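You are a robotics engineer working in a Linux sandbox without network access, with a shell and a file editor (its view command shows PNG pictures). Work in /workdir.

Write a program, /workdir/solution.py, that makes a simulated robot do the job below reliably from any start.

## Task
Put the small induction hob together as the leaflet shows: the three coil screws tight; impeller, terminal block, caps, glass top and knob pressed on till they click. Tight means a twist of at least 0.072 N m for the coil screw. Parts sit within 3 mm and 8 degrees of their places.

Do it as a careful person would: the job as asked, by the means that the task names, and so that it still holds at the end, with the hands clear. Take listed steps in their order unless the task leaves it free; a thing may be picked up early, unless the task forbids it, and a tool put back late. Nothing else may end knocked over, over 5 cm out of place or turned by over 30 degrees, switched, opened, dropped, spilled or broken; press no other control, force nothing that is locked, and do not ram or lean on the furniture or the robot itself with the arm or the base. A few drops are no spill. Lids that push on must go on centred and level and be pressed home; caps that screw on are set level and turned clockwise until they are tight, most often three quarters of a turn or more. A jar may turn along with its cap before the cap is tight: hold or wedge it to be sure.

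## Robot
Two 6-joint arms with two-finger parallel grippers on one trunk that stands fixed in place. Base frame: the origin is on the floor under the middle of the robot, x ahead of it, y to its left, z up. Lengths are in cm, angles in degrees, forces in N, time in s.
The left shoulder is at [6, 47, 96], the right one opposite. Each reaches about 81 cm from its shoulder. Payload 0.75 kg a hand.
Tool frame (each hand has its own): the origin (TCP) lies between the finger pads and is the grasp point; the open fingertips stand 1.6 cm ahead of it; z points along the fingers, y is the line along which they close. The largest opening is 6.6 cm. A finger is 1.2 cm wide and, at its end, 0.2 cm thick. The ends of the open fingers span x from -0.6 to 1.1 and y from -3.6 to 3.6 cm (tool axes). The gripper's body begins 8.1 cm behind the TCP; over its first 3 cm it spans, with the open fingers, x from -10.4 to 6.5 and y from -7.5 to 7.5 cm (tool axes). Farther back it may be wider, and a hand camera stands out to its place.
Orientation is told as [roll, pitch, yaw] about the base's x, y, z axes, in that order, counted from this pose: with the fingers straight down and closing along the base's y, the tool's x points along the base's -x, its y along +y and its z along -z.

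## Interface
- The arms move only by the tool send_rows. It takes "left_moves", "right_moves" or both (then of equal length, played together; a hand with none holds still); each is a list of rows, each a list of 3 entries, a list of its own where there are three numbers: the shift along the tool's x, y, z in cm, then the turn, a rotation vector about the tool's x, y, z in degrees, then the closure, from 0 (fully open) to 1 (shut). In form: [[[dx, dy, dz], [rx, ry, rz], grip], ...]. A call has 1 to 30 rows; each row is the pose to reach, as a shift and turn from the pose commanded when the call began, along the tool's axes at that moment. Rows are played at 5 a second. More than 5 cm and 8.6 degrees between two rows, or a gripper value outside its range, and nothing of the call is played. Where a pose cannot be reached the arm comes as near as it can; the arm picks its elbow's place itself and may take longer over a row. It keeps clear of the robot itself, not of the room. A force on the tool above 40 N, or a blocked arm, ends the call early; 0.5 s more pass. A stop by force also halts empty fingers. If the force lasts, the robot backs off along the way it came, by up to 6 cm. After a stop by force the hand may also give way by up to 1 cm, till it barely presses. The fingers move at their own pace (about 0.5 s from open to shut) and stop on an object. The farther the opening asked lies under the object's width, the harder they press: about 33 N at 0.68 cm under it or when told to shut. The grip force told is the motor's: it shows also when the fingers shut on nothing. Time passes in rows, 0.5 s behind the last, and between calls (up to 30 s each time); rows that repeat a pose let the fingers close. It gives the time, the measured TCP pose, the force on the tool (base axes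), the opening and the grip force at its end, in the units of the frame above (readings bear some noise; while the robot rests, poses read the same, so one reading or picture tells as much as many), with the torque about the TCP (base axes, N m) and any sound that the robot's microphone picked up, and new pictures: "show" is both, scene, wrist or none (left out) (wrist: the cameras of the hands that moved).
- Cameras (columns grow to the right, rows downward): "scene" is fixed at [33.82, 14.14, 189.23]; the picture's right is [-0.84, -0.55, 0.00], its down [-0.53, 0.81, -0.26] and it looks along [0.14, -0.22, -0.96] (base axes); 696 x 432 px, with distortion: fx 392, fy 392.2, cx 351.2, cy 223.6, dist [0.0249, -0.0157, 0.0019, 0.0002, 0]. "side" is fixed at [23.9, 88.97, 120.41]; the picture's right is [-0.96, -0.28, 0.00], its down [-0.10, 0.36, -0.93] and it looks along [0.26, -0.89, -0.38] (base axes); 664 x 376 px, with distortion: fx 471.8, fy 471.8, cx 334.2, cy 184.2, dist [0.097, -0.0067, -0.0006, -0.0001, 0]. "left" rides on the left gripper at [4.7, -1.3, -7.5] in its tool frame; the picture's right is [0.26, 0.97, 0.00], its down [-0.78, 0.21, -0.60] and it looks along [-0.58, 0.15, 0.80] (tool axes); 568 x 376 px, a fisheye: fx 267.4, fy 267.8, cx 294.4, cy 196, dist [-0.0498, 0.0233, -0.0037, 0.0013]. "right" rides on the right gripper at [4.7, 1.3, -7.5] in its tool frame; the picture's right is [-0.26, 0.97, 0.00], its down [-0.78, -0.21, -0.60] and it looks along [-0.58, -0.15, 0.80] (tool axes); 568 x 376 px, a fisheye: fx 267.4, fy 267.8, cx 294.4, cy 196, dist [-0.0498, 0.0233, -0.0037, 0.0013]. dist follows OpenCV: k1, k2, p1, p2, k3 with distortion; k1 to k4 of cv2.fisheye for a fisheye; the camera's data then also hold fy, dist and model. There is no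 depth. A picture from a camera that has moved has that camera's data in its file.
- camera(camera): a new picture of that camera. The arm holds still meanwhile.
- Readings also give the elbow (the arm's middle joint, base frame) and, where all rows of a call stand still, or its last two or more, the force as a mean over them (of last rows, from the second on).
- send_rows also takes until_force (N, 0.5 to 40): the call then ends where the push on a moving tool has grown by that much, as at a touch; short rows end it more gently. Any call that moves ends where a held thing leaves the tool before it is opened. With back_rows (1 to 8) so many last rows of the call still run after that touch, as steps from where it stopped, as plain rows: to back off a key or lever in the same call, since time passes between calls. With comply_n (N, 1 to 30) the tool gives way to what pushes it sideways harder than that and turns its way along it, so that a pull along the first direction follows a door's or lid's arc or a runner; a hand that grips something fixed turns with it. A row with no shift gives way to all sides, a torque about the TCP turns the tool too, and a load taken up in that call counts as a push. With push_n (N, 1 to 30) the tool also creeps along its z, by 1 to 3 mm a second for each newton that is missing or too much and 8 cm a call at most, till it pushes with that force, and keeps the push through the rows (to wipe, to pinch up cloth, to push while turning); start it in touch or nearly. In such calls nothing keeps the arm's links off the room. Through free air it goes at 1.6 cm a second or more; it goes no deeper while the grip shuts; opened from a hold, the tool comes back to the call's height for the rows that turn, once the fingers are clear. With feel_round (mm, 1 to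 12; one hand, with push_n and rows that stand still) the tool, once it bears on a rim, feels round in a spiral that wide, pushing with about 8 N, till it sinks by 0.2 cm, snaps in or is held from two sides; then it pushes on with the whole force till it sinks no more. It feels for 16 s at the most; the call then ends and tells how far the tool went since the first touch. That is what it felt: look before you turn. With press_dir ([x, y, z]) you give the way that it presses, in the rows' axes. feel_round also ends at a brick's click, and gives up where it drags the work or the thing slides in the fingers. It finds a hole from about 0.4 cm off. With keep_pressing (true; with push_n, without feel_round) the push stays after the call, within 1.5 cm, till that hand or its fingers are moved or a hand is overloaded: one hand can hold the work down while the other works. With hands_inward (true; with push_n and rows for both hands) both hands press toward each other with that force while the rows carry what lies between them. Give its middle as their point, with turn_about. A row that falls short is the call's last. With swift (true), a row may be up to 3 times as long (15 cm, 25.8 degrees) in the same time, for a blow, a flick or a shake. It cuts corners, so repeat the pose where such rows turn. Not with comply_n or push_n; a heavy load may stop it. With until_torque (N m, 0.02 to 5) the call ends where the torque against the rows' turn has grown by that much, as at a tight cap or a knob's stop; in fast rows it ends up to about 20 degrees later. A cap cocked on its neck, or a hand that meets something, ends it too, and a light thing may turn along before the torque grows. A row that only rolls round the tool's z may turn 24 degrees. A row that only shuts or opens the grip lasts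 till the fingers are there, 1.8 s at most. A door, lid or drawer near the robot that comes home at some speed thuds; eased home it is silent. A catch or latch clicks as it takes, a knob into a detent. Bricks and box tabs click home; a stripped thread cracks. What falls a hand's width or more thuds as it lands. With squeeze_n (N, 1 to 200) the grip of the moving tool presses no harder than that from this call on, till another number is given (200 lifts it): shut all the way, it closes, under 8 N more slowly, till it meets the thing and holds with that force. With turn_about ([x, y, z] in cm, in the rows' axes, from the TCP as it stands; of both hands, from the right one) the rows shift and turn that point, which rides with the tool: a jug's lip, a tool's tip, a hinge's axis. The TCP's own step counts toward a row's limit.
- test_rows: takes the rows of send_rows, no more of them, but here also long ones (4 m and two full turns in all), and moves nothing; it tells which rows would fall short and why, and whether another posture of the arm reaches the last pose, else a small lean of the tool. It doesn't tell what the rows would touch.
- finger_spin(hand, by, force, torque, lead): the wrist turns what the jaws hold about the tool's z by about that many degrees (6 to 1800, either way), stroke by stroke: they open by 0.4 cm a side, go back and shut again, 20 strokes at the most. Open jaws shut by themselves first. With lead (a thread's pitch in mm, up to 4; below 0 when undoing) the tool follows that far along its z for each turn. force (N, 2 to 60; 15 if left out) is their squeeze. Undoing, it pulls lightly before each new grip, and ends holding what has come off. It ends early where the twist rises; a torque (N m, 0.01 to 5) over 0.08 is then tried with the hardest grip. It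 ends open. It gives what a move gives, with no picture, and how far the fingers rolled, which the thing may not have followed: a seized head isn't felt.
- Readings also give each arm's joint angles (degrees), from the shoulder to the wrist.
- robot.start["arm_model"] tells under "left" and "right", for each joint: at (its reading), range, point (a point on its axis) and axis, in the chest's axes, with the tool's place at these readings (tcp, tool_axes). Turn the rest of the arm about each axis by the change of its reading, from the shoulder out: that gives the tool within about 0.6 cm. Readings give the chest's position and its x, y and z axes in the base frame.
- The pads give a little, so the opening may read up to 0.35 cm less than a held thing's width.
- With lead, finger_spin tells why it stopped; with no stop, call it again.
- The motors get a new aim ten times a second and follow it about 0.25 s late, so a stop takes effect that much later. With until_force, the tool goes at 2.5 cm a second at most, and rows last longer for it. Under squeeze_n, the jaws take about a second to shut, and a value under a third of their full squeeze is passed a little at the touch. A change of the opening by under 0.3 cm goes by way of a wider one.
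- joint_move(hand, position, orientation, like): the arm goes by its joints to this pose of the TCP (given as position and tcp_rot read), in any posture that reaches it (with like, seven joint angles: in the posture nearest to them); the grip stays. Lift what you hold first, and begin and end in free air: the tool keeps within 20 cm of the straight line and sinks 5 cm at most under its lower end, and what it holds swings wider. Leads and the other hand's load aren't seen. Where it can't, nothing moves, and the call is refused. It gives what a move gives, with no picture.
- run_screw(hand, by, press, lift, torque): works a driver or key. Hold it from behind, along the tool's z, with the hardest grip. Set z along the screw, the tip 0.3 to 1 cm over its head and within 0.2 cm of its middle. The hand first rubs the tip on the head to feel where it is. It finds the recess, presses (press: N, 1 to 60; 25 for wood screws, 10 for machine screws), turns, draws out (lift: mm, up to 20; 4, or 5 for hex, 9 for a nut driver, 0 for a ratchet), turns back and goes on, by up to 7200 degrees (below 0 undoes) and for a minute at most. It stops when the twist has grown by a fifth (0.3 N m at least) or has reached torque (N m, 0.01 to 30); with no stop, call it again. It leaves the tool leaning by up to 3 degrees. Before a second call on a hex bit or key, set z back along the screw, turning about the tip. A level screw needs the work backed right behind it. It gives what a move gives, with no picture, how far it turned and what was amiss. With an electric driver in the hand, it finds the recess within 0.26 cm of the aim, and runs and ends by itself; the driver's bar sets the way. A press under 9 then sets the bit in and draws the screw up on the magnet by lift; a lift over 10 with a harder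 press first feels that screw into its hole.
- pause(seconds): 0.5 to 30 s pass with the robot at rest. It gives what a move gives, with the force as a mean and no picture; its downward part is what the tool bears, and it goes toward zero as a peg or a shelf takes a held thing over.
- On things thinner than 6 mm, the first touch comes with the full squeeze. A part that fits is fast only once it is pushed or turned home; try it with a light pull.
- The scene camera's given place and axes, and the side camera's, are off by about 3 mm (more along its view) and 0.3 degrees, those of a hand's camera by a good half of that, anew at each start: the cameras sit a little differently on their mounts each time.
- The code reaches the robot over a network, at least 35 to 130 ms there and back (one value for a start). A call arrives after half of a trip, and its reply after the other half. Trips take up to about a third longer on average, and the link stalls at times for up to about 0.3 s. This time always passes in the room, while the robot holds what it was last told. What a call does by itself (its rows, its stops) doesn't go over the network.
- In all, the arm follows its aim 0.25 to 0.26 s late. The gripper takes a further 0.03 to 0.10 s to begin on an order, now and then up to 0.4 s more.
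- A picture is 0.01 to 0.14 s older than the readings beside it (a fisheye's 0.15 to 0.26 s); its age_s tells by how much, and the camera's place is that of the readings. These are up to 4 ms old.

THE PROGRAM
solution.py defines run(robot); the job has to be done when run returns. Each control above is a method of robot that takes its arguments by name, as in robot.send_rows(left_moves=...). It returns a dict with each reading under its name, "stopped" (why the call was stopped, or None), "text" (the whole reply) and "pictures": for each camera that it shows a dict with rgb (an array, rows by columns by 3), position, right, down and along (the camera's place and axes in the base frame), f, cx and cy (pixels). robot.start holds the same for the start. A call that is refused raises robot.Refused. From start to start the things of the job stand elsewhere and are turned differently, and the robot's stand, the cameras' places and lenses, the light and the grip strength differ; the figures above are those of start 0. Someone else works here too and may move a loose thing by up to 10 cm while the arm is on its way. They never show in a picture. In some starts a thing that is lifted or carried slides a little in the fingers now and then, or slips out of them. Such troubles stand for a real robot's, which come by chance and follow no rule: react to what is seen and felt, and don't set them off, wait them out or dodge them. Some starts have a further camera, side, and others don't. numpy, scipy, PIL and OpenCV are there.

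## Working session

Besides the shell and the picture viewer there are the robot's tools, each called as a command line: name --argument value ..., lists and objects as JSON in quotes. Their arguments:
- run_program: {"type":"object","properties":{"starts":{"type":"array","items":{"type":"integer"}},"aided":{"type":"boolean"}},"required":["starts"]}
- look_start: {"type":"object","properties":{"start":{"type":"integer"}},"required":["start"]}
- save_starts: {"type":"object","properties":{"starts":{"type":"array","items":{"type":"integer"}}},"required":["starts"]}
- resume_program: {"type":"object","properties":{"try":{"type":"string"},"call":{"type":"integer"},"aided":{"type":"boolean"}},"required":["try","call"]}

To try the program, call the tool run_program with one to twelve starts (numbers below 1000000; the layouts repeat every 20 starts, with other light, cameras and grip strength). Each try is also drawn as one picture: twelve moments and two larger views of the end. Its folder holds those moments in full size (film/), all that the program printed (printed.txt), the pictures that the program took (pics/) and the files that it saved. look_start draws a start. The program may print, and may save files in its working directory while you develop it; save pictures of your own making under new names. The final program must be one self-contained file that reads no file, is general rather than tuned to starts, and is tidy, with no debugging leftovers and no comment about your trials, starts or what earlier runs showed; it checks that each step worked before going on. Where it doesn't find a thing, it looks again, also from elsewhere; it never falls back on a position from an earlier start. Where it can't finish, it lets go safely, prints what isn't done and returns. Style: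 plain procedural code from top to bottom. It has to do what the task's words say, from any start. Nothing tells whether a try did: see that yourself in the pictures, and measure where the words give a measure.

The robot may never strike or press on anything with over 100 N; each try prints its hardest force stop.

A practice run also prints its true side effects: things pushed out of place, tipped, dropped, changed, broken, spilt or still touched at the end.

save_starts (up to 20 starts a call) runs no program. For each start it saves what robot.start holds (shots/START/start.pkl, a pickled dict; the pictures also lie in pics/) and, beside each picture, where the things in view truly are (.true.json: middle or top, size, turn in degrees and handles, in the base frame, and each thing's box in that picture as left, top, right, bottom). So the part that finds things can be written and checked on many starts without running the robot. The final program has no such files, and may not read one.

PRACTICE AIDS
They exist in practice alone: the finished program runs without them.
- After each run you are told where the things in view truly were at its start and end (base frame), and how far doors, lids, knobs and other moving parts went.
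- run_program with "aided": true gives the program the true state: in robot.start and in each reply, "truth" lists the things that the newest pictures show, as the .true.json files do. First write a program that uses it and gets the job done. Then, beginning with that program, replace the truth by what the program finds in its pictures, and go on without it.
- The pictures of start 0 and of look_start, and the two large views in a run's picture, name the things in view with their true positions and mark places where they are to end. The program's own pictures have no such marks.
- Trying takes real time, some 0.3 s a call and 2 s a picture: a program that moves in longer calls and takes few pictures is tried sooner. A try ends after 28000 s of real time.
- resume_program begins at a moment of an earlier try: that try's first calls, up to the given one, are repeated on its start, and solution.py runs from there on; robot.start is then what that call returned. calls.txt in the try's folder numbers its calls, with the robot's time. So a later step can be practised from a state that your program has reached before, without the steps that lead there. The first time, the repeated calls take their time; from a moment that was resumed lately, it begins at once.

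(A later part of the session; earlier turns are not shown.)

```bash
cd /workdir && cat src/d_vision.py src/e_survey.py
```

```text
# ----------------------------------------------------------------------------
# Pictures: cameras, edges, and fitting shapes to them
# ----------------------------------------------------------------------------

# Sections of a finger in the tool's frame: z, least and most x, least and most y beyond the opening.
FINGER = np.array([[1.58, -0.36, 0.83, 0, 0.28], [-3.0, -2.05, 1.87, 0.4, 2.15], [-3.6, -2.3, 2.0, 0.5, 2.6],
                   [-4.5, -2.65, 2.7, 0.55, 2.7], [-5.3, -2.9, 2.7, 0.55, 2.7], [-6.0, -3.0, 2.0, 0.55, 2.7]])

# How far each error of an arm may lie off: its joints, its stand, the camera's place and turn.
ERROR_SPREAD = np.array([0.7, 0.6, 0.5, 2.3, 1.7, 2.6, 0.5, 0.3, 0.25] + [0.17] * 3 + [0.2] * 3)

# How far a thing may lie off, in shift and turn: one that stands on the board, and one that has fallen half off its slats.
FLAT = np.array([0.3, 0.3, 0.02, 0.01, 0.01, 3])
ASKEW = np.array([0.3, 0.3, 0.3, 4, 4, 3])


def finger_sections(gap, heights):
    """Corner points of both fingers, by side, height and corner."""
    bounds = [np.interp(-heights, -FINGER[:, 0], column) for column in FINGER.T[1:]]
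    corners = np.array([[x, gap / 2 + y, heights] for x in bounds[:2] for y in bounds[2:]]).transpose(2, 0, 1)
    return np.array([corners, corners * (1, -1, 1)])


def given_pose(picture):
    pose = shift(*picture["position"])
    pose[:3, :3] = Rotation.from_matrix(np.transpose([picture[key] for key in ("right", "down", "along")])).as_matrix()
    return pose


def place_view(view):
    """Set a hand camera's pose by its arm's readings and errors."""
    errors = view.arm.errors
    view.tool.pose = true_pose(view.arm, view.q)
    view.pose = view.tool.pose @ shift(*errors[9:12]) @ view.arm.mount @ turn(*errors[12:])


def project(view, points):
    lens, k = view.lens, view.lens["dist"]
    x, y, z = np.moveaxis(carry(inv(view.pose), points), -1, 0)
    if lens["model"] == "fisheye":
        radius = np.hypot(x, y) + 1e-9
        angle = np.arctan2(radius, z)
        scale = angle * np.polyval([*k[::-1], 1], angle * angle) / radius
        u, v = x * scale, y * scale
    else:
        x, y = x / z, y / z
        square = x * x + y * y
        scale = np.polyval([k[4], k[1], k[0], 1], np.minimum(square, 2))
        u = x * scale + 2 * k[2] * x * y + k[3] * (square + 2 * x * x)
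        v = y * scale + 2 * k[3] * x * y + k[2] * (square + 2 * y * y)
    return np.stack([lens["f"] * u + lens["cx"], lens["fy"] * v + lens["cy"]], -1)


def sample(image, pixels, method=cv2.INTER_LINEAR):
    return cv2.remap(image, pixels.astype(np.float32), None, method)


def mask_view(view):
    """Mark the pixels that show neither the picture's rim nor the fingers."""
    rows, columns = np.indices(view.image.shape[:2])
    free = np.ones(rows.shape, np.uint8)
    if view.arm:
        free[np.hypot(columns - view.lens["cx"], rows - view.lens["cy"]) > 1.02 * view.lens["f"]] = 0
        for finger in project(view, carry(view.tool.pose, finger_sections(view.gap + 0.2, np.linspace(1.8, -8, 21)))):
            for pair in zip(finger, finger[1:]):
                cv2.fillConvexPoly(free, cv2.convexHull(np.vstack(pair).round().astype(np.int32)), 0)
    view.free = cv2.erode(free, np.ones((5, 5)), borderValue=0).astype(np.float32)


def view_of(picture, arm=None):
    image = cv2.GaussianBlur(np.asarray(picture["rgb"], np.float32) / 128, (0, 0), 0.6)
    view = SimpleNamespace(lens=picture, image=image, arm=arm, pose=given_pose(picture))
    if arm:
        view.q, view.gap, view.tool = arm.q, arm.gap, SimpleNamespace()
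        place_view(view)
    mask_view(view)
    return view


def slopes_of(view):
    return cv2.Scharr(view.image, -1, 1, 0, scale=1 / 32), cv2.Scharr(view.image, -1, 0, 1, scale=1 / 32)


def ridges_of(view):
    """The picture's edges: their doubled direction, as two numbers whose size is about 1 on a clear edge."""
    a, b = slopes_of(view)
    ridges = [layer @ np.ones(3, np.float32) for layer in (a * a - b * b, 2 * a * b)]
    weight = view.free / (cv2.dilate(cv2.magnitude(*ridges), np.ones((3, 3))) + 0.025 ** 2)
    return cv2.merge([layer * weight for layer in ridges])


def look(arm=None):
    """A new picture from a hand's camera or, with no arm, from the scene camera."""
    if arm:
        return view_of(stay(arm, show="wrist")["pictures"][arm.name], arm)
    return view_of(link.robot.camera(camera="scene")["pictures"]["scene"])


def sighting(view, thing, others=()):
    """A view, a thing, and those of its edges that the view should show."""
    eye = carry(inv(thing.pose), view.pose[:3, 3])
    edges = edges_of(thing.shape, eye)
    edges = edges[sample(view.free, project(view, carry(thing.pose, edges[None, :, :3])))[0] > 0.9]
    edges = edges[~hidden_by(thing.shape, edges[:, :3], eye, -0.03)]
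    for other in others:
        if other is not thing:
            to_other = inv(other.pose) @ thing.pose
            edges = edges[~hidden_by(other.shape, carry(to_other, edges[:, :3]), carry(to_other, eye), -0.03)]
    return view, thing, edges


def finger_sighting(view):
    """The edges of the open fingers, which tell how the camera sits on the hand."""
    edges = []
    for side in (1, -1):
        inner = view.gap / 2 + 0.105
        for start, end, count in (((0.76, inner + 0.03, 1.87), (1.825, inner + 1.86, -3.03), 25),
                                  ((-0.29, inner, 1.87), (-1.205, inner, -3.03), 25),
                                  ((-0.1, inner, 1.87), (0.76, inner, 1.87), 7)):
            start, end = np.array([start, end]) * (1, side, 1)
            edges += [[*(start + share * (end - start)), *(end - start) / count] for share in np.linspace(0.04, 0.8, count)]
    return view, view.tool, np.array(edges)


def edge_motion(view, thing, edges):
    """For each edge point: its pixel, how that moves per nudge of the thing, the way across the edge, and a weight."""
    points = edges[:, None, :3]
    pixels = project(view, carry(thing.pose, points + 1e-3 * np.eye(4, 3)))
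    per_shift = (pixels[:, :3] - pixels[:, 3:]) * 1e3
    along = np.einsum("nij,ni->nj", per_shift, edges[:, 3:])
    length = norm(along, axis=1) + 1e-9
    per_turn = np.radians(np.cross(points, per_shift.swapaxes(1, 2))).swapaxes(1, 2)
    return pixels[:, 3], np.hstack([per_shift, per_turn]), along[:, ::-1] * (1, -1) / length[:, None], np.minimum(length / 4, 1)


def edge_offsets(view, thing, edges, width):
    """For each edge point: pixels moved per nudge of the thing, pixels to the picture's edge, support, weight."""
    pixels, per_nudge, across, weight = edge_motion(view, thing, edges)
    steps = np.arange(-round(2.5 * width + 1), round(2.5 * width + 1) + 0.1, 0.5)
    line = pixels[:, None] + steps[:, None] * across[:, None]
    by_column, by_row = (sample(slope, line, cv2.INTER_CUBIC) for slope in slopes_of(view))
    a, b = across.T[:, :, None, None]
    strength = ((by_column * a + by_row * b) ** 2).sum(-1)
    clean = np.maximum(strength - 3 * ((by_row * a - by_column * b) ** 2).sum(-1), 0)
    if thing is not getattr(view, "tool", None):
        clean *= sample(view.free, line)
    before, here, after, clean = strength[:, :-2], strength[:, 1:-1], strength[:, 2:], clean[:, 1:-1]
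    peak = (here > before) & (here >= after)
    place = steps[1:-1] + peak * 0.25 * (before - after) / np.minimum(before + after - 2 * here, -1e-12)
    share = peak * clean / (clean + 0.025 ** 2) * np.exp(-0.5 * (place / width) ** 2)
    support = np.minimum(share.sum(1), 1)
    share *= np.sqrt(clean)
    offset = (share * place).sum(1) / (share.sum(1) + 1e-12)
    return np.einsum("nij,nj->ni", per_nudge, across), offset, support, weight


def support_of(sightings):
    """The share of the expected edges that the pictures do show."""
    found = expected = 0.0
    for view, thing, edges in sightings:
        if len(edges):
            _, _, support, weight = edge_offsets(view, thing, edges, 1.2)
            found, expected = found + support @ weight, expected + weight.sum()
    return found / (expected + 1)


def rough_guess(sightings, nudges, stiffness):
    """The numbers that lay the edges best onto the pictures, by random trials that close in on the best ones."""
    terms, normal, total = [], 0.0, 1e-9
    for entry, per_number in zip(sightings, nudges.swapaxes(0, 1)):
        pixels, per_nudge, across, weight = edge_motion(*entry)
        kept = np.diff(np.cumsum(weight).astype(int), prepend=-1) > 0
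        motion = np.einsum("ki,nij->knj", per_number, per_nudge[kept]).reshape(len(stiffness), -1)
        terms.append((ridges_of(entry[0]), pixels[kept], motion, polar(1, 2 * bearing(across[kept].T)).T.ravel()))
        normal, total = normal + motion @ motion.T, total + kept.sum()
    chance = np.random.default_rng(0)
    best = np.zeros((20, len(stiffness)))
    for blur in (1e3, 3, 2, 1.2, 0.7):
        scatter = chance.multivariate_normal(0 * stiffness, inv(np.diag(stiffness) / 2 + normal / total / blur ** 2), (60, 20))
        guesses = np.vstack([best[:1], *(best + scatter)])
        merit = -0.5 * guesses ** 2 @ stiffness
        for ridges, pixels, motion, ways in terms:
            found = sample(ridges, pixels + (guesses @ motion).reshape(len(guesses), -1, 2))
            merit += found.reshape(len(guesses), -1) @ ways
        best = guesses[np.argsort(-merit)[:20]]
    return best[0]


def adjust(sightings, arrange, spread, widths=(1.5, 1.2, 1, 1), start=None):
    """Find the numbers, each near zero by its spread, for which arrange() lays the edges onto the pictures."""
    sightings = [entry for entry in sightings if len(entry[2])]
    stiffness = np.asarray(spread, float) ** -2
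    numbers = 0 * stiffness if start is None else start
    trials = []
    for change in 1e-4 * np.eye(len(numbers) + 1, len(numbers)):
        arrange(numbers + change)
        trials.append([inv(view.pose) @ thing.pose for view, thing, _ in sightings])
    trials = np.reshape(trials, (len(trials), -1, 4, 4))
    nudges = 1e4 * (inv(trials[-1]) @ trials[:-1])[..., [0, 1, 2, 2, 0, 1], [3, 3, 3, 1, 2, 0]]
    nudges[..., 3:] = np.degrees(nudges[..., 3:])
    if start is None:
        numbers = rough_guess(sightings, nudges, stiffness)
        arrange(numbers)
    for width in widths:
        normal, pull = np.diag(stiffness), -numbers * stiffness
        for i, entry in enumerate(sightings):
            per_nudge, offset, support, weight = edge_offsets(*entry, width)
            per_number = per_nudge @ nudges[:, i].T
            weight = weight * support / (support + 0.3) / (0.5 + width) ** 2
            normal += per_number.T @ (per_number * weight[:, None])
            pull += per_number.T @ (offset * weight)
        numbers += np.linalg.solve(normal, pull)
        arrange(numbers)
    return numbers


def refit(thing, views, spread, others=()):
    """Correct a thing's pose by the pictures; gives the support for it."""
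    start = thing.pose

    def arrange(numbers):
        thing.pose = start @ nudge(numbers)

    sightings = [sighting(view, thing, others) for view in views]
    adjust(sightings, arrange, spread)
    return support_of(sightings)


def grid_of(corner, counts, cell):
    """Points of a level grid."""
    return np.dstack([*np.indices(counts), np.zeros(counts)]) * cell + corner


def plan_view(views, grid, z):
    """What the views show at a level: edges (their doubled direction, as two numbers) and colour."""
    points = cv2.resize(grid, None, fx=0.25, fy=0.25) + (0, 0, z)
    fine = np.dstack(np.indices(grid.shape[:2])[::-1]).astype(np.float32) / 4 - 0.375
    total, weights, ones = np.zeros((5, *grid.shape[:2]), np.float32), 1e-3, np.ones(3, np.float32)
    for view in views:
        steepness = (view.pose[2, 3] - z) / norm(points - view.pose[:3, 3], axis=-1)
        pixels, weight = (cv2.remap(layer.astype(np.float32), fine, None, cv2.INTER_LINEAR, borderMode=cv2.BORDER_REPLICATE)
                          for layer in (project(view, points), steepness ** 4))
        weight *= sample(view.free, pixels)
        colour = sample(view.image, pixels)
        smooth = cv2.GaussianBlur(colour, (0, 0), 0.7) / 32
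        a, b = cv2.Scharr(smooth, -1, 0, 1), cv2.Scharr(smooth, -1, 1, 0)
        edge = np.array([(a * a - b * b) @ ones, (2 * a * b) @ ones])
        total[:2] += edge * (weight / (cv2.magnitude(*edge) + 0.08 ** 2))
        total[2:] += weight * cv2.split(colour)
        weights = weights + weight
    return total / weights


def match(shape, views, middle, reach, yaws, cell):
    """Score a level shape by its top edges at every cell within reach of the middle, for each yaw."""
    above = np.array([0.0, 0.0, 1e3])
    edges = edges_of([solid._replace(use=solid.use.replace("s", "")) for solid in shape], above)
    edges = edges[~hidden_by(shape, edges[:, :3], above, -0.03)]
    lengths = np.cumsum(norm(edges[:, 3:], axis=1))
    edges = edges[np.searchsorted(lengths, np.arange(0, lengths[-1], max(cell, lengths[-1] / 250)))]
    rim = int(norm(edges[:, :2], axis=1).max() / cell) + 2
    nx, ny = (np.ones(2) * reach / cell).astype(int)
    half = np.array([nx, ny]) + rim
    grid = grid_of((*(middle[:2] - half * cell), 0), 2 * half + 1, cell)
    levels = (edges[:, 2] / cell).round().astype(int)
    plans = {level: plan_view(views, grid, middle[2] + level * cell) for level in set(levels)}
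    scores = np.zeros((len(yaws), 2 * nx + 1, 2 * ny + 1), np.float32)
    for score, yaw in zip(scores, yaws):
        corners = (carry(turn(z=yaw), edges[:, :3])[:, :2] / cell).round().astype(int) + rim
        for (i, j), level, (a, b) in zip(corners, levels, polar(-1, 2 * (bearing(edges[:, 3:].T) + yaw)).T.tolist()):
            window = plans[level][:, i:i + 2 * nx + 1, j:j + 2 * ny + 1]
            score += a * window[0] + b * window[1]
    return scores / len(edges), grid[rim:-rim, rim:-rim] + (0, 0, middle[2])


def best_match(shape, views, middle, reach, yaws, cell):
    scores, places = match(shape, views, middle, reach, yaws, cell)
    k, i, j = np.unravel_index(scores.argmax(), scores.shape)
    return scores[k, i, j], shift(*places[i, j]) @ turn(z=yaws[k])


# ----------------------------------------------------------------------------
# Finding things
# ----------------------------------------------------------------------------

bench = SimpleNamespace(board=None, base=None, glass=None, things=[], rests=[], stations={}, catches=0)

# The share of a thing's edges and colour that must be seen for it to count as found.
SURE = 0.38


def thing_at(shape, pose, name=None):
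    return SimpleNamespace(name=name, shape=shape, pose=pose)


def level():
    return bench.board.pose[2, 3]


def rest_pose(arm):
    return hand_at(arm.shoulder + (27, 0, 2), 0)


def find_board(view):
    """The board as the scene camera shows it; the size of the coil's disc tells its height."""
    middle = (arms["left"].shoulder + arms["right"].shoulder) / 2 + (48, 0, 0)
    discs = [best_match(COIL[:1], [view], middle - (0, 0, drop), (30, 60), [0], 0.4) for drop in np.arange(3, 40, 1.5)]
    middle[2] = max(discs, key=lambda disc: disc[0])[1][2, 3] - 1
    rough = best_match(BOARD, [view], middle, 25, np.arange(-90, 90), 0.7)[1]
    boards = [best_match(BOARD, [view], rough[:3, 3] + (0, 0, rise), 4, yaw_of(rough) + np.arange(-2, 2.2, 0.5), 0.35)
              for rise in np.arange(-4, 4.1, 0.5)]
    return thing_at(BOARD, max(boards, key=lambda board: board[0])[1])


def viewpoint(arm, place, swing, height=11):
    """A pose from which a hand's camera sees a place, facing by a swing beside the way from the shoulder."""
    way = place[:2] - arm.shoulder[:2]
    tip = way - polar(6, bearing(way) + swing)
    lean = np.clip((norm(tip) - 48) * 1.5, -10, 14)
    tip = arm.shoulder[:2] + polar(min(norm(tip), 60), bearing(tip))
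    return hand_at((*tip, level() + height), bearing(way) + swing, lean)


def board_viewpoints(arm, swing):
    """Poses from which a hand's camera covers its half of the board, from the outer end inward."""
    side = np.sign(arm.shoulder[1])
    return [viewpoint(arm, carry(bench.board.pose, (x, side * y, 0)), side * swing * (-1) ** number, 11 if number else 17)
            for number, (x, y) in enumerate(((-9, 38), (9, 36), (8, 21), (-9, 24), (-10, 8), (4, 4)))]


def working_viewpoints(arm):
    """Poses over the near side of the board in which the wrist is rolled and leaned as it is at work."""
    side = np.sign(arm.shoulder[1])
    poses = []
    for y, swing, lean in (9, 0, 30), (11, 60, 25), (12, 135, 0), (14, -60, 25), (22, -135, 0), (36, -90, 0):
        place = carry(bench.board.pose, (-9, side * y, 10.5))
        poses.append(hand_at(place, bearing(place - arm.shoulder) - side * swing, lean))
    return poses


def look_from(arm, poses):
    """Pictures from each of these poses above the things."""
    arm.grip = 0.0
    travel({arm.name: poses[0]})
    views = [look(arm)]
    for pose in poses[1:]:
        go(arm, pose)
        views.append(look(arm))
    return views


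def look_over(swing=18):
    return [view for arm in arms.values() for view in look_from(arm, board_viewpoints(arm, swing))]


def features_of(view):
    """Distinct spots in a picture laid flat on the board: their places there, rays and descriptions."""
    cell = 0.13
    corner = (*(view.pose[:2, 3] + 15 * view.pose[:2, 2] - 32), level())
    grid = grid_of(corner, (500, 500), cell)
    pixels = project(view, grid)
    usable = (sample(view.free, pixels) > 0.9) & (norm(grid - view.pose[:3, 3], axis=-1) < 42)
    grey = np.sqrt(sample(view.image, pixels, cv2.INTER_CUBIC).mean(-1).clip(0, 2)) * 180
    spots, descriptions = cv2.SIFT_create(1500, contrastThreshold=0.006).detectAndCompute(
        grey.astype(np.uint8), cv2.erode(usable.astype(np.uint8), np.ones((9, 9))))
    places = np.array([(spot.pt[1], spot.pt[0], 0) for spot in spots]) * cell + corner
    return places, carry(inv(view.pose), places), descriptions


def align_arms(views):
    """Fit the arms' errors so that the rays to each spot that two pictures share meet; gives the spots."""
    features = [features_of(view) for view in views]
    numbers, rays = [], []
    for (i, first), (j, second) in itertools.combinations(enumerate(features), 2):
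        near = (cdist(first[0], second[0]) < 8).astype(np.uint8)
        for best, *rest in filter(None, cv2.BFMatcher().knnMatch(first[2], second[2], 2, near)):
            if rest and best.distance < min(0.7 * rest[0].distance, 220):
                numbers.append((i, j))
                rays.append((first[1][best.queryIdx], second[1][best.trainIdx]))
    numbers, rays = np.transpose(numbers), np.swapaxes(rays, 0, 1)

    def crossings():
        poses = np.array([view.pose for view in views])[numbers]
        (a, b), (u, v) = poses[..., :3, 3], np.einsum("knij,knj->kni", poses[..., :3, :3], rays)
        normal = np.cross(u, v)
        size = norm(normal, axis=1)
        return ((b - a) * normal).sum(1) / size, a + u * ((np.cross(b - a, v) * normal).sum(1) / size ** 2)[:, None]

    def misfit(errors, weights):
        set_errors(errors, views)
        return np.r_[crossings()[0] * weights, errors / np.tile(ERROR_SPREAD, 2)]

    errors = np.r_[arms["left"].errors, arms["right"].errors]
    for scale in (2, 1, 0.5, 0.3, 0.15, 0.1, 0.06, 0.06):
        weights = 1 / np.hypot(scale, crossings()[0])
        errors = least_squares(misfit, errors, args=(weights ** 2 * scale,), method="lm", ftol=1e-2).x
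        set_errors(errors, views)
    gaps, spots = crossings()
    heights = spots[abs(gaps) < 0.08, 2]
    votes = (abs(heights - heights[:, None]) < 0.2).sum(1) * np.exp(-0.5 * (heights - level()) ** 2)
    bench.board.pose[2, 3] = heights[votes.argmax()]


def set_errors(numbers, views):
    for arm, errors in zip(arms.values(), numbers[:30].reshape(2, 15)):
        arm.errors = errors.copy()
    for view in views:
        place_view(view)


def calibrate(views, things, widths):
    """Fit both arms' errors, the board's height and the things' places to all the pictures at once."""
    starts = [thing.pose for thing in things]

    def arrange(numbers):
        set_errors(numbers, views)
        for thing, start, (x, y, yaw) in zip(things, starts, numbers[31:].reshape(-1, 3)):
            thing.pose = start @ shift(x, y, numbers[30]) @ turn(z=yaw)

    numbers = np.r_[arms["left"].errors, arms["right"].errors, np.zeros(1 + 3 * len(things))]
    arrange(numbers)
    for view in views:
        mask_view(view)
    sightings = [sighting(view, thing, things) for view in views for thing in things] + [finger_sighting(view) for view in views]
    adjust(sightings, arrange, np.r_[ERROR_SPREAD, ERROR_SPREAD, np.ones(len(numbers) - 30)], widths, numbers)
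    return support_of(sightings)


def blank_out(views, things):
    """Copies of the views in which these things are masked."""
    corners = np.array(list(itertools.product((1, -1), repeat=2)))[:, None]
    copies = []
    for view in views:
        free = view.free.copy()
        for thing in things:
            for solid in thing.shape:
                plan = corners * (solid.hx - solid.corner, solid.hy - solid.corner) + polar(solid.corner + 0.2, np.arange(0, 360, 20)).T
                plan = np.vstack([carry(turn(z=solid.yaw), np.insert(plan.reshape(-1, 2), 2, 0, axis=1))[:, :2] + solid[:2], outline(solid)[0]])
                points = carry(thing.pose, np.vstack([np.insert(plan, 2, z, axis=1) for z in (solid.z0, solid.z1)]))
                points = points[(points - view.pose[:3, 3]) @ view.pose[:3, 2] > 0]
                if len(points):
                    cv2.fillConvexPoly(free, cv2.convexHull(project(view, points).round().astype(np.int32)), 0)
        copies.append(SimpleNamespace(**{**vars(view), "free": free}))
    return copies


def tint_map(tint, views, places, height):
    """How well the colour at a height above each place fits a tint, from 0 to 1."""
    board = np.dstack(plan_view(views, places[::4, ::4] * (1, 1, 0), level())[2:])
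    board = np.median(board[board.min(-1) >= min(0.1, board.min(-1).max())], axis=0)
    colour = cv2.blur(np.dstack(plan_view(views, places, height)[2:]), (3, 3))
    return np.clip(np.log((colour + 0.02) / (board + 0.02)) @ tint, 0, 1)


def nearest_views(views, place, count=5):
    """The views that show a place from closest by."""
    def remoteness(view):
        return norm(view.pose[:3, 3] - place) + 20 * (1 - sample(view.free, project(view, place[None, None]))[0, 0])

    return sorted(views, key=remoteness)[:count]


def find(alike, views):
    """The likeliest poses on the board for things of one kind; where they were last seen counts for something."""
    name, shape, kind = alike[0].name, alike[0].shape, KINDS[alike[0].name]
    size = max(norm(solid[:2]) + max(solid.hx, solid.hy) for solid in shape if "t" in solid.use)
    cell = min(0.08 + 0.03 * size, 0.4)
    yaws = np.linspace(0, kind.period, int(np.radians(kind.period) * size / cell / 1.5) + 1, endpoint=False)
    reach = abs(bench.board.pose[:2, :2]) @ BOARD[0][2:4] - 1.2
    spread = FLAT * (1, 1, 1, 1, 1, bool(kind.period) + 1e-4)
    guesses = []
    for foot in kind.feet:
        scores, places = match(shape, views, carry(bench.board.pose, (0, 0, foot)), reach, yaws, cell)
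        fit = 0.4 + 0.6 * tint_map(kind.tint, views, places, shape[0].z1) if kind.tint else np.ones(places.shape[:2])
        familiar = 0.12 * np.any([norm(places - thing.pose[:3, 3], axis=-1) < 0.5 for thing in alike], axis=0)
        best = scores.max(0) * fit
        for _ in range(3 + len(alike)):
            i, j = np.unravel_index((best + familiar).argmax(), best.shape)
            near = nearest_views(views, places[i, j])
            for flip in (0, kind.period / 2) if name in ("base", "fan frame") else (0,):
                thing = thing_at(shape, shift(*places[i, j]) @ turn(z=yaws[scores[:, i, j].argmax()] + flip))
                support = refit(thing, near, spread, [thing_at(kind.rest, thing.pose)])
                if support < 0.7 and len(kind.feet) > 1 and bench.things:
                    refit(thing, near, ASKEW)
                    support = refit(thing, near, ASKEW) - 0.05
                guesses.append((0.6 * support * fit[i, j] + 0.4 * best[i, j] + familiar[i, j], thing.pose))
            best[norm(places - places[i, j], axis=-1) < 1.2] = -1
    guesses.sort(key=lambda guess: -guess[0])
    note("find", name, np.array([sureness for sureness, _ in guesses[:len(alike) + 1]]), *[pose[:3, 3] for _, pose in guesses[:len(alike) + 1]])
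    return [pose for sureness, pose in guesses[:len(alike)] if sureness > SURE]


def locate(things, views):
    """Find things on the board, kind by kind, each in what the earlier ones leave in view; gives those that are missing."""
    missing = []
    for _, alike in itertools.groupby(things, lambda thing: thing.name):
        alike = list(alike)
        poses = find(alike, views)
        for thing, pose in zip(alike, poses):
            thing.pose = pose
        missing += alike[len(poses):]
        views = blank_out(views, alike[:len(poses)])
    return missing


def locate_surely(things, views):
    """Find things in these views and, if need be, in more from elsewhere."""
    for swing in (-18, 45):
        if not locate(things, views):
            return
        views += look_over(swing)
    missing = locate(things, views)
    if missing:
        raise Setback(f"the {missing[0].name} is nowhere to be seen")


def square_up():
    """Of the turns at which a part looks the same, take the one nearest to how the base was laid out."""
    for thing in bench.things:
        period, askew = KINDS[thing.name].period, yaw_of(inv(bench.home) @ thing.pose)
        thing.pose = thing.pose @ turn(z=(wrap(askew, period) if period else 0) - askew)


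def survey():
    """Look the board over with all cameras, learn the arms' errors, and find every thing."""
    for arm in arms.values():
        go_through({arm.name: [shift(z=4) @ aimed(arm), rest_pose(arm)]})
    bench.board = find_board(look())
    views = [view for arm in arms.values() for view in look_from(arm, board_viewpoints(arm, 18) + working_viewpoints(arm))]
    align_arms(views)
    yaws = yaw_of(bench.board.pose) + np.arange(-1.5, 1.6, 0.5)
    bench.board.pose = best_match(BOARD, views, bench.board.pose[:3, 3], 2.5, yaws, 0.3)[1]
    things = [thing_at(kind.shape, np.eye(4), name) for name, kind in KINDS.items() for _ in range(COUNTS.get(name, 1))]
    locate_surely(things[:3], views)
    for widths in (5, 5, 4, 4, 3, 3, 2, 2, 1.5, 1.5, 1), (2, 2, 1.5, 1.5, 1, 1, 1):
        calibrate(views, [bench.board, *things[:3]], widths)
    locate_surely(things, views)
    calibrate(views, [bench.board, *things], (2, 1.5, 1, 1))
    bench.things = things
    bench.glass, bench.base, bench.driver = (thing for thing in things if thing.name in ("glass top", "base", "screwdriver"))
    bench.home, bench.driver_home = bench.base.pose, bench.driver.pose
    square_up()
    bench.rests = [thing_at(KINDS[thing.name].rest, thing.pose) for thing in things if KINDS[thing.name].rest]
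```

```bash
cd /workdir && awk '$1>=380 && $1<=1000' runs/059_start45/notes.txt | grep -v " find " | cut -c1-150 | head -150; sed -n 1,60p dev/show.py
```

```text
386 c213 v39 refit fan frame 0.83 [ 0. 0.03 0.01 0. -0. 0.32]
393 c221 v39 at grasp [-0.03 0.03 0. ] [ 3.1 -0.1 -3.8]
396 c222 v39 soft 0.3 8.1
396 c223 v39 closed [0.12 0. 0.39] 0.26
405 c227 v40 in hand 0.69 [-0.15 -0.04 -0.24 0.12 -1.03 -0.67] [0.69 0.58]
405 c227 v40 confirm base 0.85 [-0.19 0.11 0.03 0.05 0.03 0.04]
408 c229 v41 in hand 0.7 [-0.01 0.01 -0.07 -0.73 -0.57 0.05] [0.7 0.58]
408 c229 v41 confirm base 0.8 [ 0.01 0.01 0.04 0.04 0.03 -0.06]
408 c229 v41 room [0.4] 0.6587654661029408 0.0
416 c239 v41 lowered 3.84 [ 0.08 0.04 -0. ] [-1.7 -1.6 9.4]
420 c240 v41 seated [ 0.08 0.03 -0.02]
426 c245 v42 confirm base 0.8 [ 0.01 0.03 0.06 0.05 -0. -0.1 ]
426 c245 v42 refit fan frame 0.75 [-0.02 0.07 -0.02 0.87 -0.91 0.27]
426 c245 v42 sits 0.85 [-0.02 0.07 -0.02 0.87 -0.91 0.27]
426 c245 v42 STATE t4 04:50:18 cpu 64
426 c245 v42 ---- air baffle right 14 1.41
434 c248 v43 refit air baffle 0.88 [-0. 0.03 -0. -0. -0. 0.01]
440 c254 v43 at grasp [-0.02 -0.02 0.05] [ 3.6 -0.9 -3.3]
442 c255 v43 soft 0.26 8.6
443 c256 v43 closed [ 0.11 -0.05 0.22] 0.17
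451 c260 v44 in hand 0.6 [-0.03 -0.01 0.01 -0.51 -1.95 -0.42] [0.6 0.47]
451 c260 v44 confirm base 0.78 [-0.02 0.03 -0. 0.06 0.07 0.12]
454 c262 v45 in hand 0.7 [-0.02 -0. 0.01 -0.18 -1.02 -0.08] [0.7 0.56]
454 c262 v45 confirm base 0.78 [-0. -0.01 0.01 0.1 0.13 0.06]
454 c262 v45 room [0.4] 0.8381327894124241 0.0
460 c269 v45 lowered 2.38 [0. 0.03 0.96] [-3.2 -4. 7.4]
464 c274 v45 lowered 0.66 [ 0.07 -0.04 1.18] [-3.5 -5. 5.6]
468 c279 v45 lowered 2.69 [0.07 0.07 0.97] [0.9 2.6 8.9]
471 c281 v46 in hand 0.65 [-0.01 -0. 0.01 -0.02 -0.3 -0.1 ] [0.65 0.48]
471 c281 v46 confirm base 0.8 [-0.03 0.01 0.02 0.09 0.09 0.01]
473 c283 v47 in hand 0.65 [-0.01 0. 0.01 -0.04 -0.42 -0.19] [0.65 0.55]
473 c283 v47 confirm base 0.79 [ 0.01 -0.01 0.02 0.12 0.09 -0. ]
473 c283 v47 room [0.4] 0.9500295068214751 0.0
478 c289 v47 lowered 3.69 [0.16 0.01 1.26] [-6.4 -7.2 7.6]
485 c297 v47 lowered 4.24 [0.08 0.13 1.26] [-1.2 -0.7 6.7]
491 c304 v47 lowered 2.93 [0.1 0.02 0.86] [-1.8 -2.1 7.6]
493 c306 v48 in hand 0.63 [-0.02 -0.01 0.02 -0.13 -0.83 -0.16] [0.63 0.5 ]
493 c306 v48 confirm base 0.8 [ 0. 0.03 0.01 0.08 0.08 -0.03]
496 c308 v49 in hand 0.67 [-0. -0. 0.01 0.1 0.02 0.16] [0.67 0.51]
496 c308 v49 confirm base 0.77 [-0.01 -0.03 0.02 0.12 0.11 0.07]
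496 c308 v49 room [0.4] 1.0679816772517057 0.0
502 c315 v49 lowered 2.74 [-0.09 0.05 0.76] [-7.8 -7.6 6.3]
508 c322 v49 lowered 4.77 [0.14 0.06 1.24] [ 0.3 -0.4 9.1]
516 c332 v49 lowered 3.65 [0.1 0.09 1.25] [-0.5 -0.5 8. ]
519 c334 v50 in hand 0.6 [-0. -0. 0.01 0. -0.39 -0.11] [0.6 0.48]
519 c334 v50 confirm base 0.79 [-0.01 0. 0.01 0.08 0.11 0. ]
521 c336 v51 in hand 0.65 [-0. -0.01 0. 0.02 -0.08 0.14] [0.65 0.52]
521 c336 v51 confirm base 0.79 [ 0. -0.01 0.02 0.11 0.15 -0.02]
521 c336 v51 room [0.4] 1.1324218329365692 0.0
528 c344 v51 lowered 0.8 [-0.1 0.05 0.75] [-2.4 -2.9 6. ]
535 c352 v51 lowered 4.79 [0.13 0.08 1.23] [-5.7 -6.5 9.3]
542 c360 v51 lowered 1.75 [-0.01 0.13 0.79] [-4.4 -3.7 7.3]
554 c369 v51 lowered 0.3 [ 0.08 -0.03 0.32] [-3.4 -0.4 6. ]
554 c369 v51 SETBACK the air baffle does not go in 
612 c404 v63 board [ 0. -0. -0. -0. 0. 0.03]
612 c404 v63 stations [ 54. -2. -90.] [ 54. -2. -90.] [ 54. -2. -90.] [59. 11. 0.] [59. 11. 0.] [59. 11. 0.] [54. 8. 90.] [54. 8. 90.] [54. -1. 90.] [
612 c404 v63 ---- air baffle right 14 1.43
637 c406 v64 refit air baffle 0.87 [-0.1 0.1 -0. -0. -0. -2.43]
642 c412 v64 at grasp [ 0.01 0.07 -0.04] [-1.7 0.1 0.3]
644 c413 v64 soft 0.23 8.2
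646 c414 v64 closed [-0.11 0.14 -0.08] 0.17
654 c418 v65 in hand 0.64 [-0.15 0.03 0.01 0.58 1.87 3.36] [0.64 0.54]
654 c418 v65 confirm base 0.79 [-0.06 0.01 0.01 0.07 0.11 0.06]
657 c420 v66 in hand 0.63 [-0.02 0.01 0. 0.23 0.49 -0.18] [0.63 0.57]
657 c420 v66 confirm base 0.78 [-0. 0.01 0.01 0.13 0.1 0.02]
657 c420 v66 room [0.4] 0.1828186868100756 0.0
664 c428 v66 lowered 1.92 [-0.24 0.21 0.47] [-7.1 -6.9 7. ]
670 c436 v66 lowered 2.3 [-0.18 0.21 0.61] [-9.2 -8.7 7.2]
675 c441 v66 lowered 4.38 [0.15 0.16 0.98] [-1.8 -2.7 8.7]
677 c443 v67 in hand 0.69 [-0.02 0. -0.01 -0.02 0.73 -0.11] [0.69 0.57]
677 c443 v67 confirm base 0.76 [-0.02 0.04 0.01 0.11 0.1 0.07]
680 c445 v68 in hand 0.68 [ 0. 0. -0. 0.09 0.27 -0.11] [0.68 0.51]
680 c445 v68 confirm base 0.77 [ 0. -0. 0.02 0.16 0.09 -0. ]
680 c445 v68 room [0.4] 0.1399346711191809 0.0
686 c453 v68 lowered 4.57 [0.06 0.06 1.05] [-2.8 -2.8 6.7]
695 c463 v68 lowered 2.45 [ 0.12 -0.01 0.58] [-0.3 -0.2 7.1]
701 c470 v68 lowered 4.72 [0.07 0.05 1.04] [-4.4 -4.6 9. ]
703 c472 v69 in hand 0.67 [-0.03 0. -0. 0.21 1.44 -0.09] [0.67 0.55]
703 c472 v69 confirm base 0.76 [-0.01 0.02 0.03 0.1 0.09 -0.01]
706 c474 v70 in hand 0.69 [ 0.01 0. -0. 0.35 0.64 -0.12] [0.69 0.57]
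706 c474 v70 confirm base 0.75 [ 0.01 -0.01 0.01 0.16 0.08 0.04]
706 c474 v70 room [0.4] 0.09950752370969353 0.0
712 c482 v70 lowered 2.33 [-0.17 0.16 0.68] [-5.8 -6.8 6.3]
716 c486 v70 lowered 0.86 [ 0.06 -0.04 0.73] [-3.1 -3.2 7.1]
720 c491 v70 lowered 2.0 [-0.02 -0.05 0.74] [-4.4 -4. 6.8]
723 c493 v71 in hand 0.72 [ 0.01 0. -0. 0.12 0.2 -0.08] [0.72 0.6 ]
723 c493 v71 confirm base 0.76 [-0.01 -0.01 0.03 0.11 0.09 -0.02]
725 c495 v72 in hand 0.69 [ 0. 0.01 0. 0.12 -0.05 -0.21] [0.69 0.57]
725 c495 v72 confirm base 0.76 [ 0.01 0. 0.02 0.14 0.08 -0.02]
725 c495 v72 room [0.4] 0.10035747721135817 0.0
731 c502 v72 lowered 2.42 [-0.16 0.23 0.73] [-4.5 -5.6 7.3]
736 c508 v72 lowered 4.0 [0.14 0.11 0.94] [-1.9 -0.9 7.2]
741 c514 v72 lowered 3.34 [0.08 0.06 0.8 ] [-3.8 -4.3 7.3]
755 c524 v72 lowered 1.51 [0.05 0.04 0.72] [-6. -0.1 8. ]
755 c524 v72 SETBACK the air baffle does not go in 
812 c559 v84 board [ 0.01 0.02 -0. 0. 0. -0.01]
812 c559 v84 stations [ 54. -2. -90.] [ 54. -2. -90.] [ 54. -2. -90.] [59. 11. 0.] [59. 11. 0.] [59. 11. 0.] [54. 8. 90.] [54. 8. 90.] [54. -1. 90.] [
812 c559 v84 ---- air baffle right 14 1.46
837 c561 v85 refit air baffle 0.9 [-0.2 0.57 -0. -0. -0. -0.06]
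843 c567 v85 at grasp [-0.03 0.01 -0.1 ] [-3.7 0.6 1.7]
845 c568 v85 soft 0.23 8.8
846 c569 v85 closed [-0.03 -0. -0.11] 0.17
856 c574 v86 in hand 0.64 [-0.03 0.03 0.02 0.62 -1.05 2.65] [0.64 0.53]
856 c574 v86 confirm base 0.77 [-0.1 0.07 0. 0.11 0.14 0.27]
858 c576 v87 in hand 0.64 [-0.03 -0. -0.01 -0.16 -0.13 0.35] [0.64 0.55]
858 c576 v87 confirm base 0.76 [ 0.01 -0.01 0. 0.16 0.14 0. ]
858 c576 v87 room [0.4] 0.47608428559052585 0.0
867 c587 v87 lowered 4.57 [0.07 0.1 0.48] [-4.9 -6.7 8.3]
873 c594 v87 lowered 4.29 [0.08 0.08 0.51] [-1.7 0.1 6.7]
881 c603 v87 lowered 4.7 [0.08 0.08 0.5 ] [-5.2 -6.9 7.7]
883 c605 v88 in hand 0.68 [-0.01 0.01 0.01 0.21 0.35 -0.48] [0.68 0.57]
883 c605 v88 confirm base 0.78 [-0.01 -0.03 0.01 0.1 0.12 -0.05]
886 c607 v89 in hand 0.66 [-0.02 0. -0. -0.13 -0.2 0.07] [0.66 0.56]
886 c607 v89 confirm base 0.77 [0.02 0.01 0.01 0.16 0.12 0.01]
886 c607 v89 room [0.4] 0.4385241329878799 0.0
895 c618 v89 lowered 3.43 [0.21 0.02 0.34] [-4.3 -4.9 6.4]
899 c619 v89 seated [ 0.21 -0.07 0.32]
905 c626 v89 lowered 1.9 [0.14 0.02 0.28] [-4.8 -4. 5.9]
909 c627 v89 seated [ 0.13 -0.04 0.27]
912 c631 v89 lowered 1.1 [-0.02 -0.08 0.26] [-2.4 -3.9 7.1]
916 c632 v89 seated [-0.18 -0.19 0.2 ]
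922 c637 v90 confirm base 0.75 [ 0.03 0.01 0.05 0.1 0.08 -0.1 ]
922 c637 v90 refit air baffle 0.74 [ 0.18 0. -0.01 -2.45 3.01 4.25]
922 c637 v90 sits 0.84 [ 0.18 0. -0.01 -2.45 3.01 4.25]
922 c637 v90 STATE t5 04:56:10 cpu 109
922 c637 v90 ---- impeller right 0 0.09
929 c640 v91 refit impeller 0.89 [ 0.01 0.01 -0. 0. 0. -0. ]
935 c646 v91 at grasp [-0.05 -0.02 -0.04] [-7.3 -0.4 1.6]
937 c647 v91 soft 2.38 6.2
938 c648 v91 closed [ 0.13 -0.03 -0.03] 2.28
947 c652 v92 in hand 0.78 [-0.12 -0. -0.04 -0.01 -0.14 -0. ] [0.78 0.65]
947 c652 v92 confirm base 0.7 [ 0.02 0. -0. -0.08 -0.05 -0.22]
949 c654 v93 in hand 0.75 [ 0. -0. -0. -0.01 -0.01 -0. ] [0.75 0.63]
949 c654 v93 confirm base 0.72 [-0. 0. 0.01 -0.06 -0.03 -0.05]
949 c654 v93 room [0.4] 0.06393992089144485 0.0
958 c665 v93 >> heard: snap
959 c665 v93 lowered 3.18 [ 0.04 -0. 0. ] [-5.9 -5.4 6.4]
959 c665 v93 seated [ 0.04 -0. 0. ]
963 c669 v93 STATE t6 04:56:41 cpu 110
963 c669 v93 ---- power module right 30 4.31
969 c671 v94 refit power module 0.68 [-0. 0.01 0.02 0. -0. -0. ]
974 c676 v94 at grasp [-0.03 -0.05 -0.01] [-2.7 -1.3 2.5]
976 c677 v94 soft 4.39 6.4
977 c678 v94 closed [ 0.08 0.01 -0.01] 4.36
986 c683 v95 in hand 0.7 [ 0.03 0.09 0.01 0.04 -0.68 0.23] [0.7 0.58]
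986 c683 v95 confirm base 0.76 [ 0.02 -0.04 0.06 -0.01 0.02 0.26]
989 c685 v96 in hand 0.72 [-0. 0.01 -0.01 -0.02 -0.01 -0.09] [0.72 0.61]
989 c685 v96 confirm base 0.73 [0.02 0.01 0.04 0.02 0.11 0.08]
989 c685 v96 room [0.4] 1.276472168331355 0.0
998 c696 v96 lowered 4.7 [ 0.06 -0. 0.01] [-0.5 -0.1 9.8]
# show.py RUN cols size zoom idx... : crops round the fingertips with the model's edges; size 0 = whole
exec(open('/workdir/dev/lib.py').read())
def recorded(run):
    global L,VW
    L=pickle.load(open(folder(run)+'/log.pkl','rb'));VW=pickle.load(open(folder(run)+'/views.pkl','rb'));load('016_start1')
def get(k,after=True):
    d=VW[k]
    for h,a in arms.items(): a.errors=d['errors'][h];a.mount=d['mounts'][h]
    v=view_at(L,d['i']);bench.board=thing_at(BOARD,d['board'])
    bench.things=[thing_at(KINDS[t[0]].shape,t[1],t[0]) for t in (d.get('after',d['things']) if after else d['things'])]
    for t in bench.things:
        if t.name=='glass top': bench.glass=t
        if t.name=='base':
            bench.base=t
            if isinstance(d.get('solids'),list): t.shape=d['solids']
    return v
def crop(v,k,size,zoom,marks=True,at=None):
    im=overlay(v,[sighting(v,t,bench.things) for t in bench.things] if marks else [],zoom,False)
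    if size:
        u=project(v,carry(v.tool.pose,(.8,0,3)) if at is None else at);u=(np.array(v.image.shape[1::-1])-1-u)*zoom
        im=cv2.getRectSubPix(im,(int(size*zoom),int(size*zoom*.8)),tuple(u))
    cv2.putText(im,str(k),(5,22),0,.7,(0,255,255),2);return im
if __name__=='__main__' and len(sys.argv)>4 and 'show' in sys.argv[0]:
    recorded(sys.argv[1]);ims=[]
    for a in sys.argv[5:]:
        k=int(a.strip('n'));ims.append(crop(get(k),k,int(sys.argv[3]),int(sys.argv[4]),'n' not in a))
    save(ims,int(sys.argv[2]))
def cal026():
    recorded('026');V=[get(k) for k in range(len(VW))];E,B,P=pickle.load(open('/workdir/dev/data/cal026.pkl','rb'))
    set_errors(np.r_[E['left'],E['right']],V);bench.board.pose=B
    for t,p in zip(bench.things,P): t.pose=p
    for v in V: mask_view(v)
    return V
```

```bash
cd /workdir && python3 dev/show.py 059:45 3 200 3 45 45n 47 87n 90 90n
```

```text
(no output)
```

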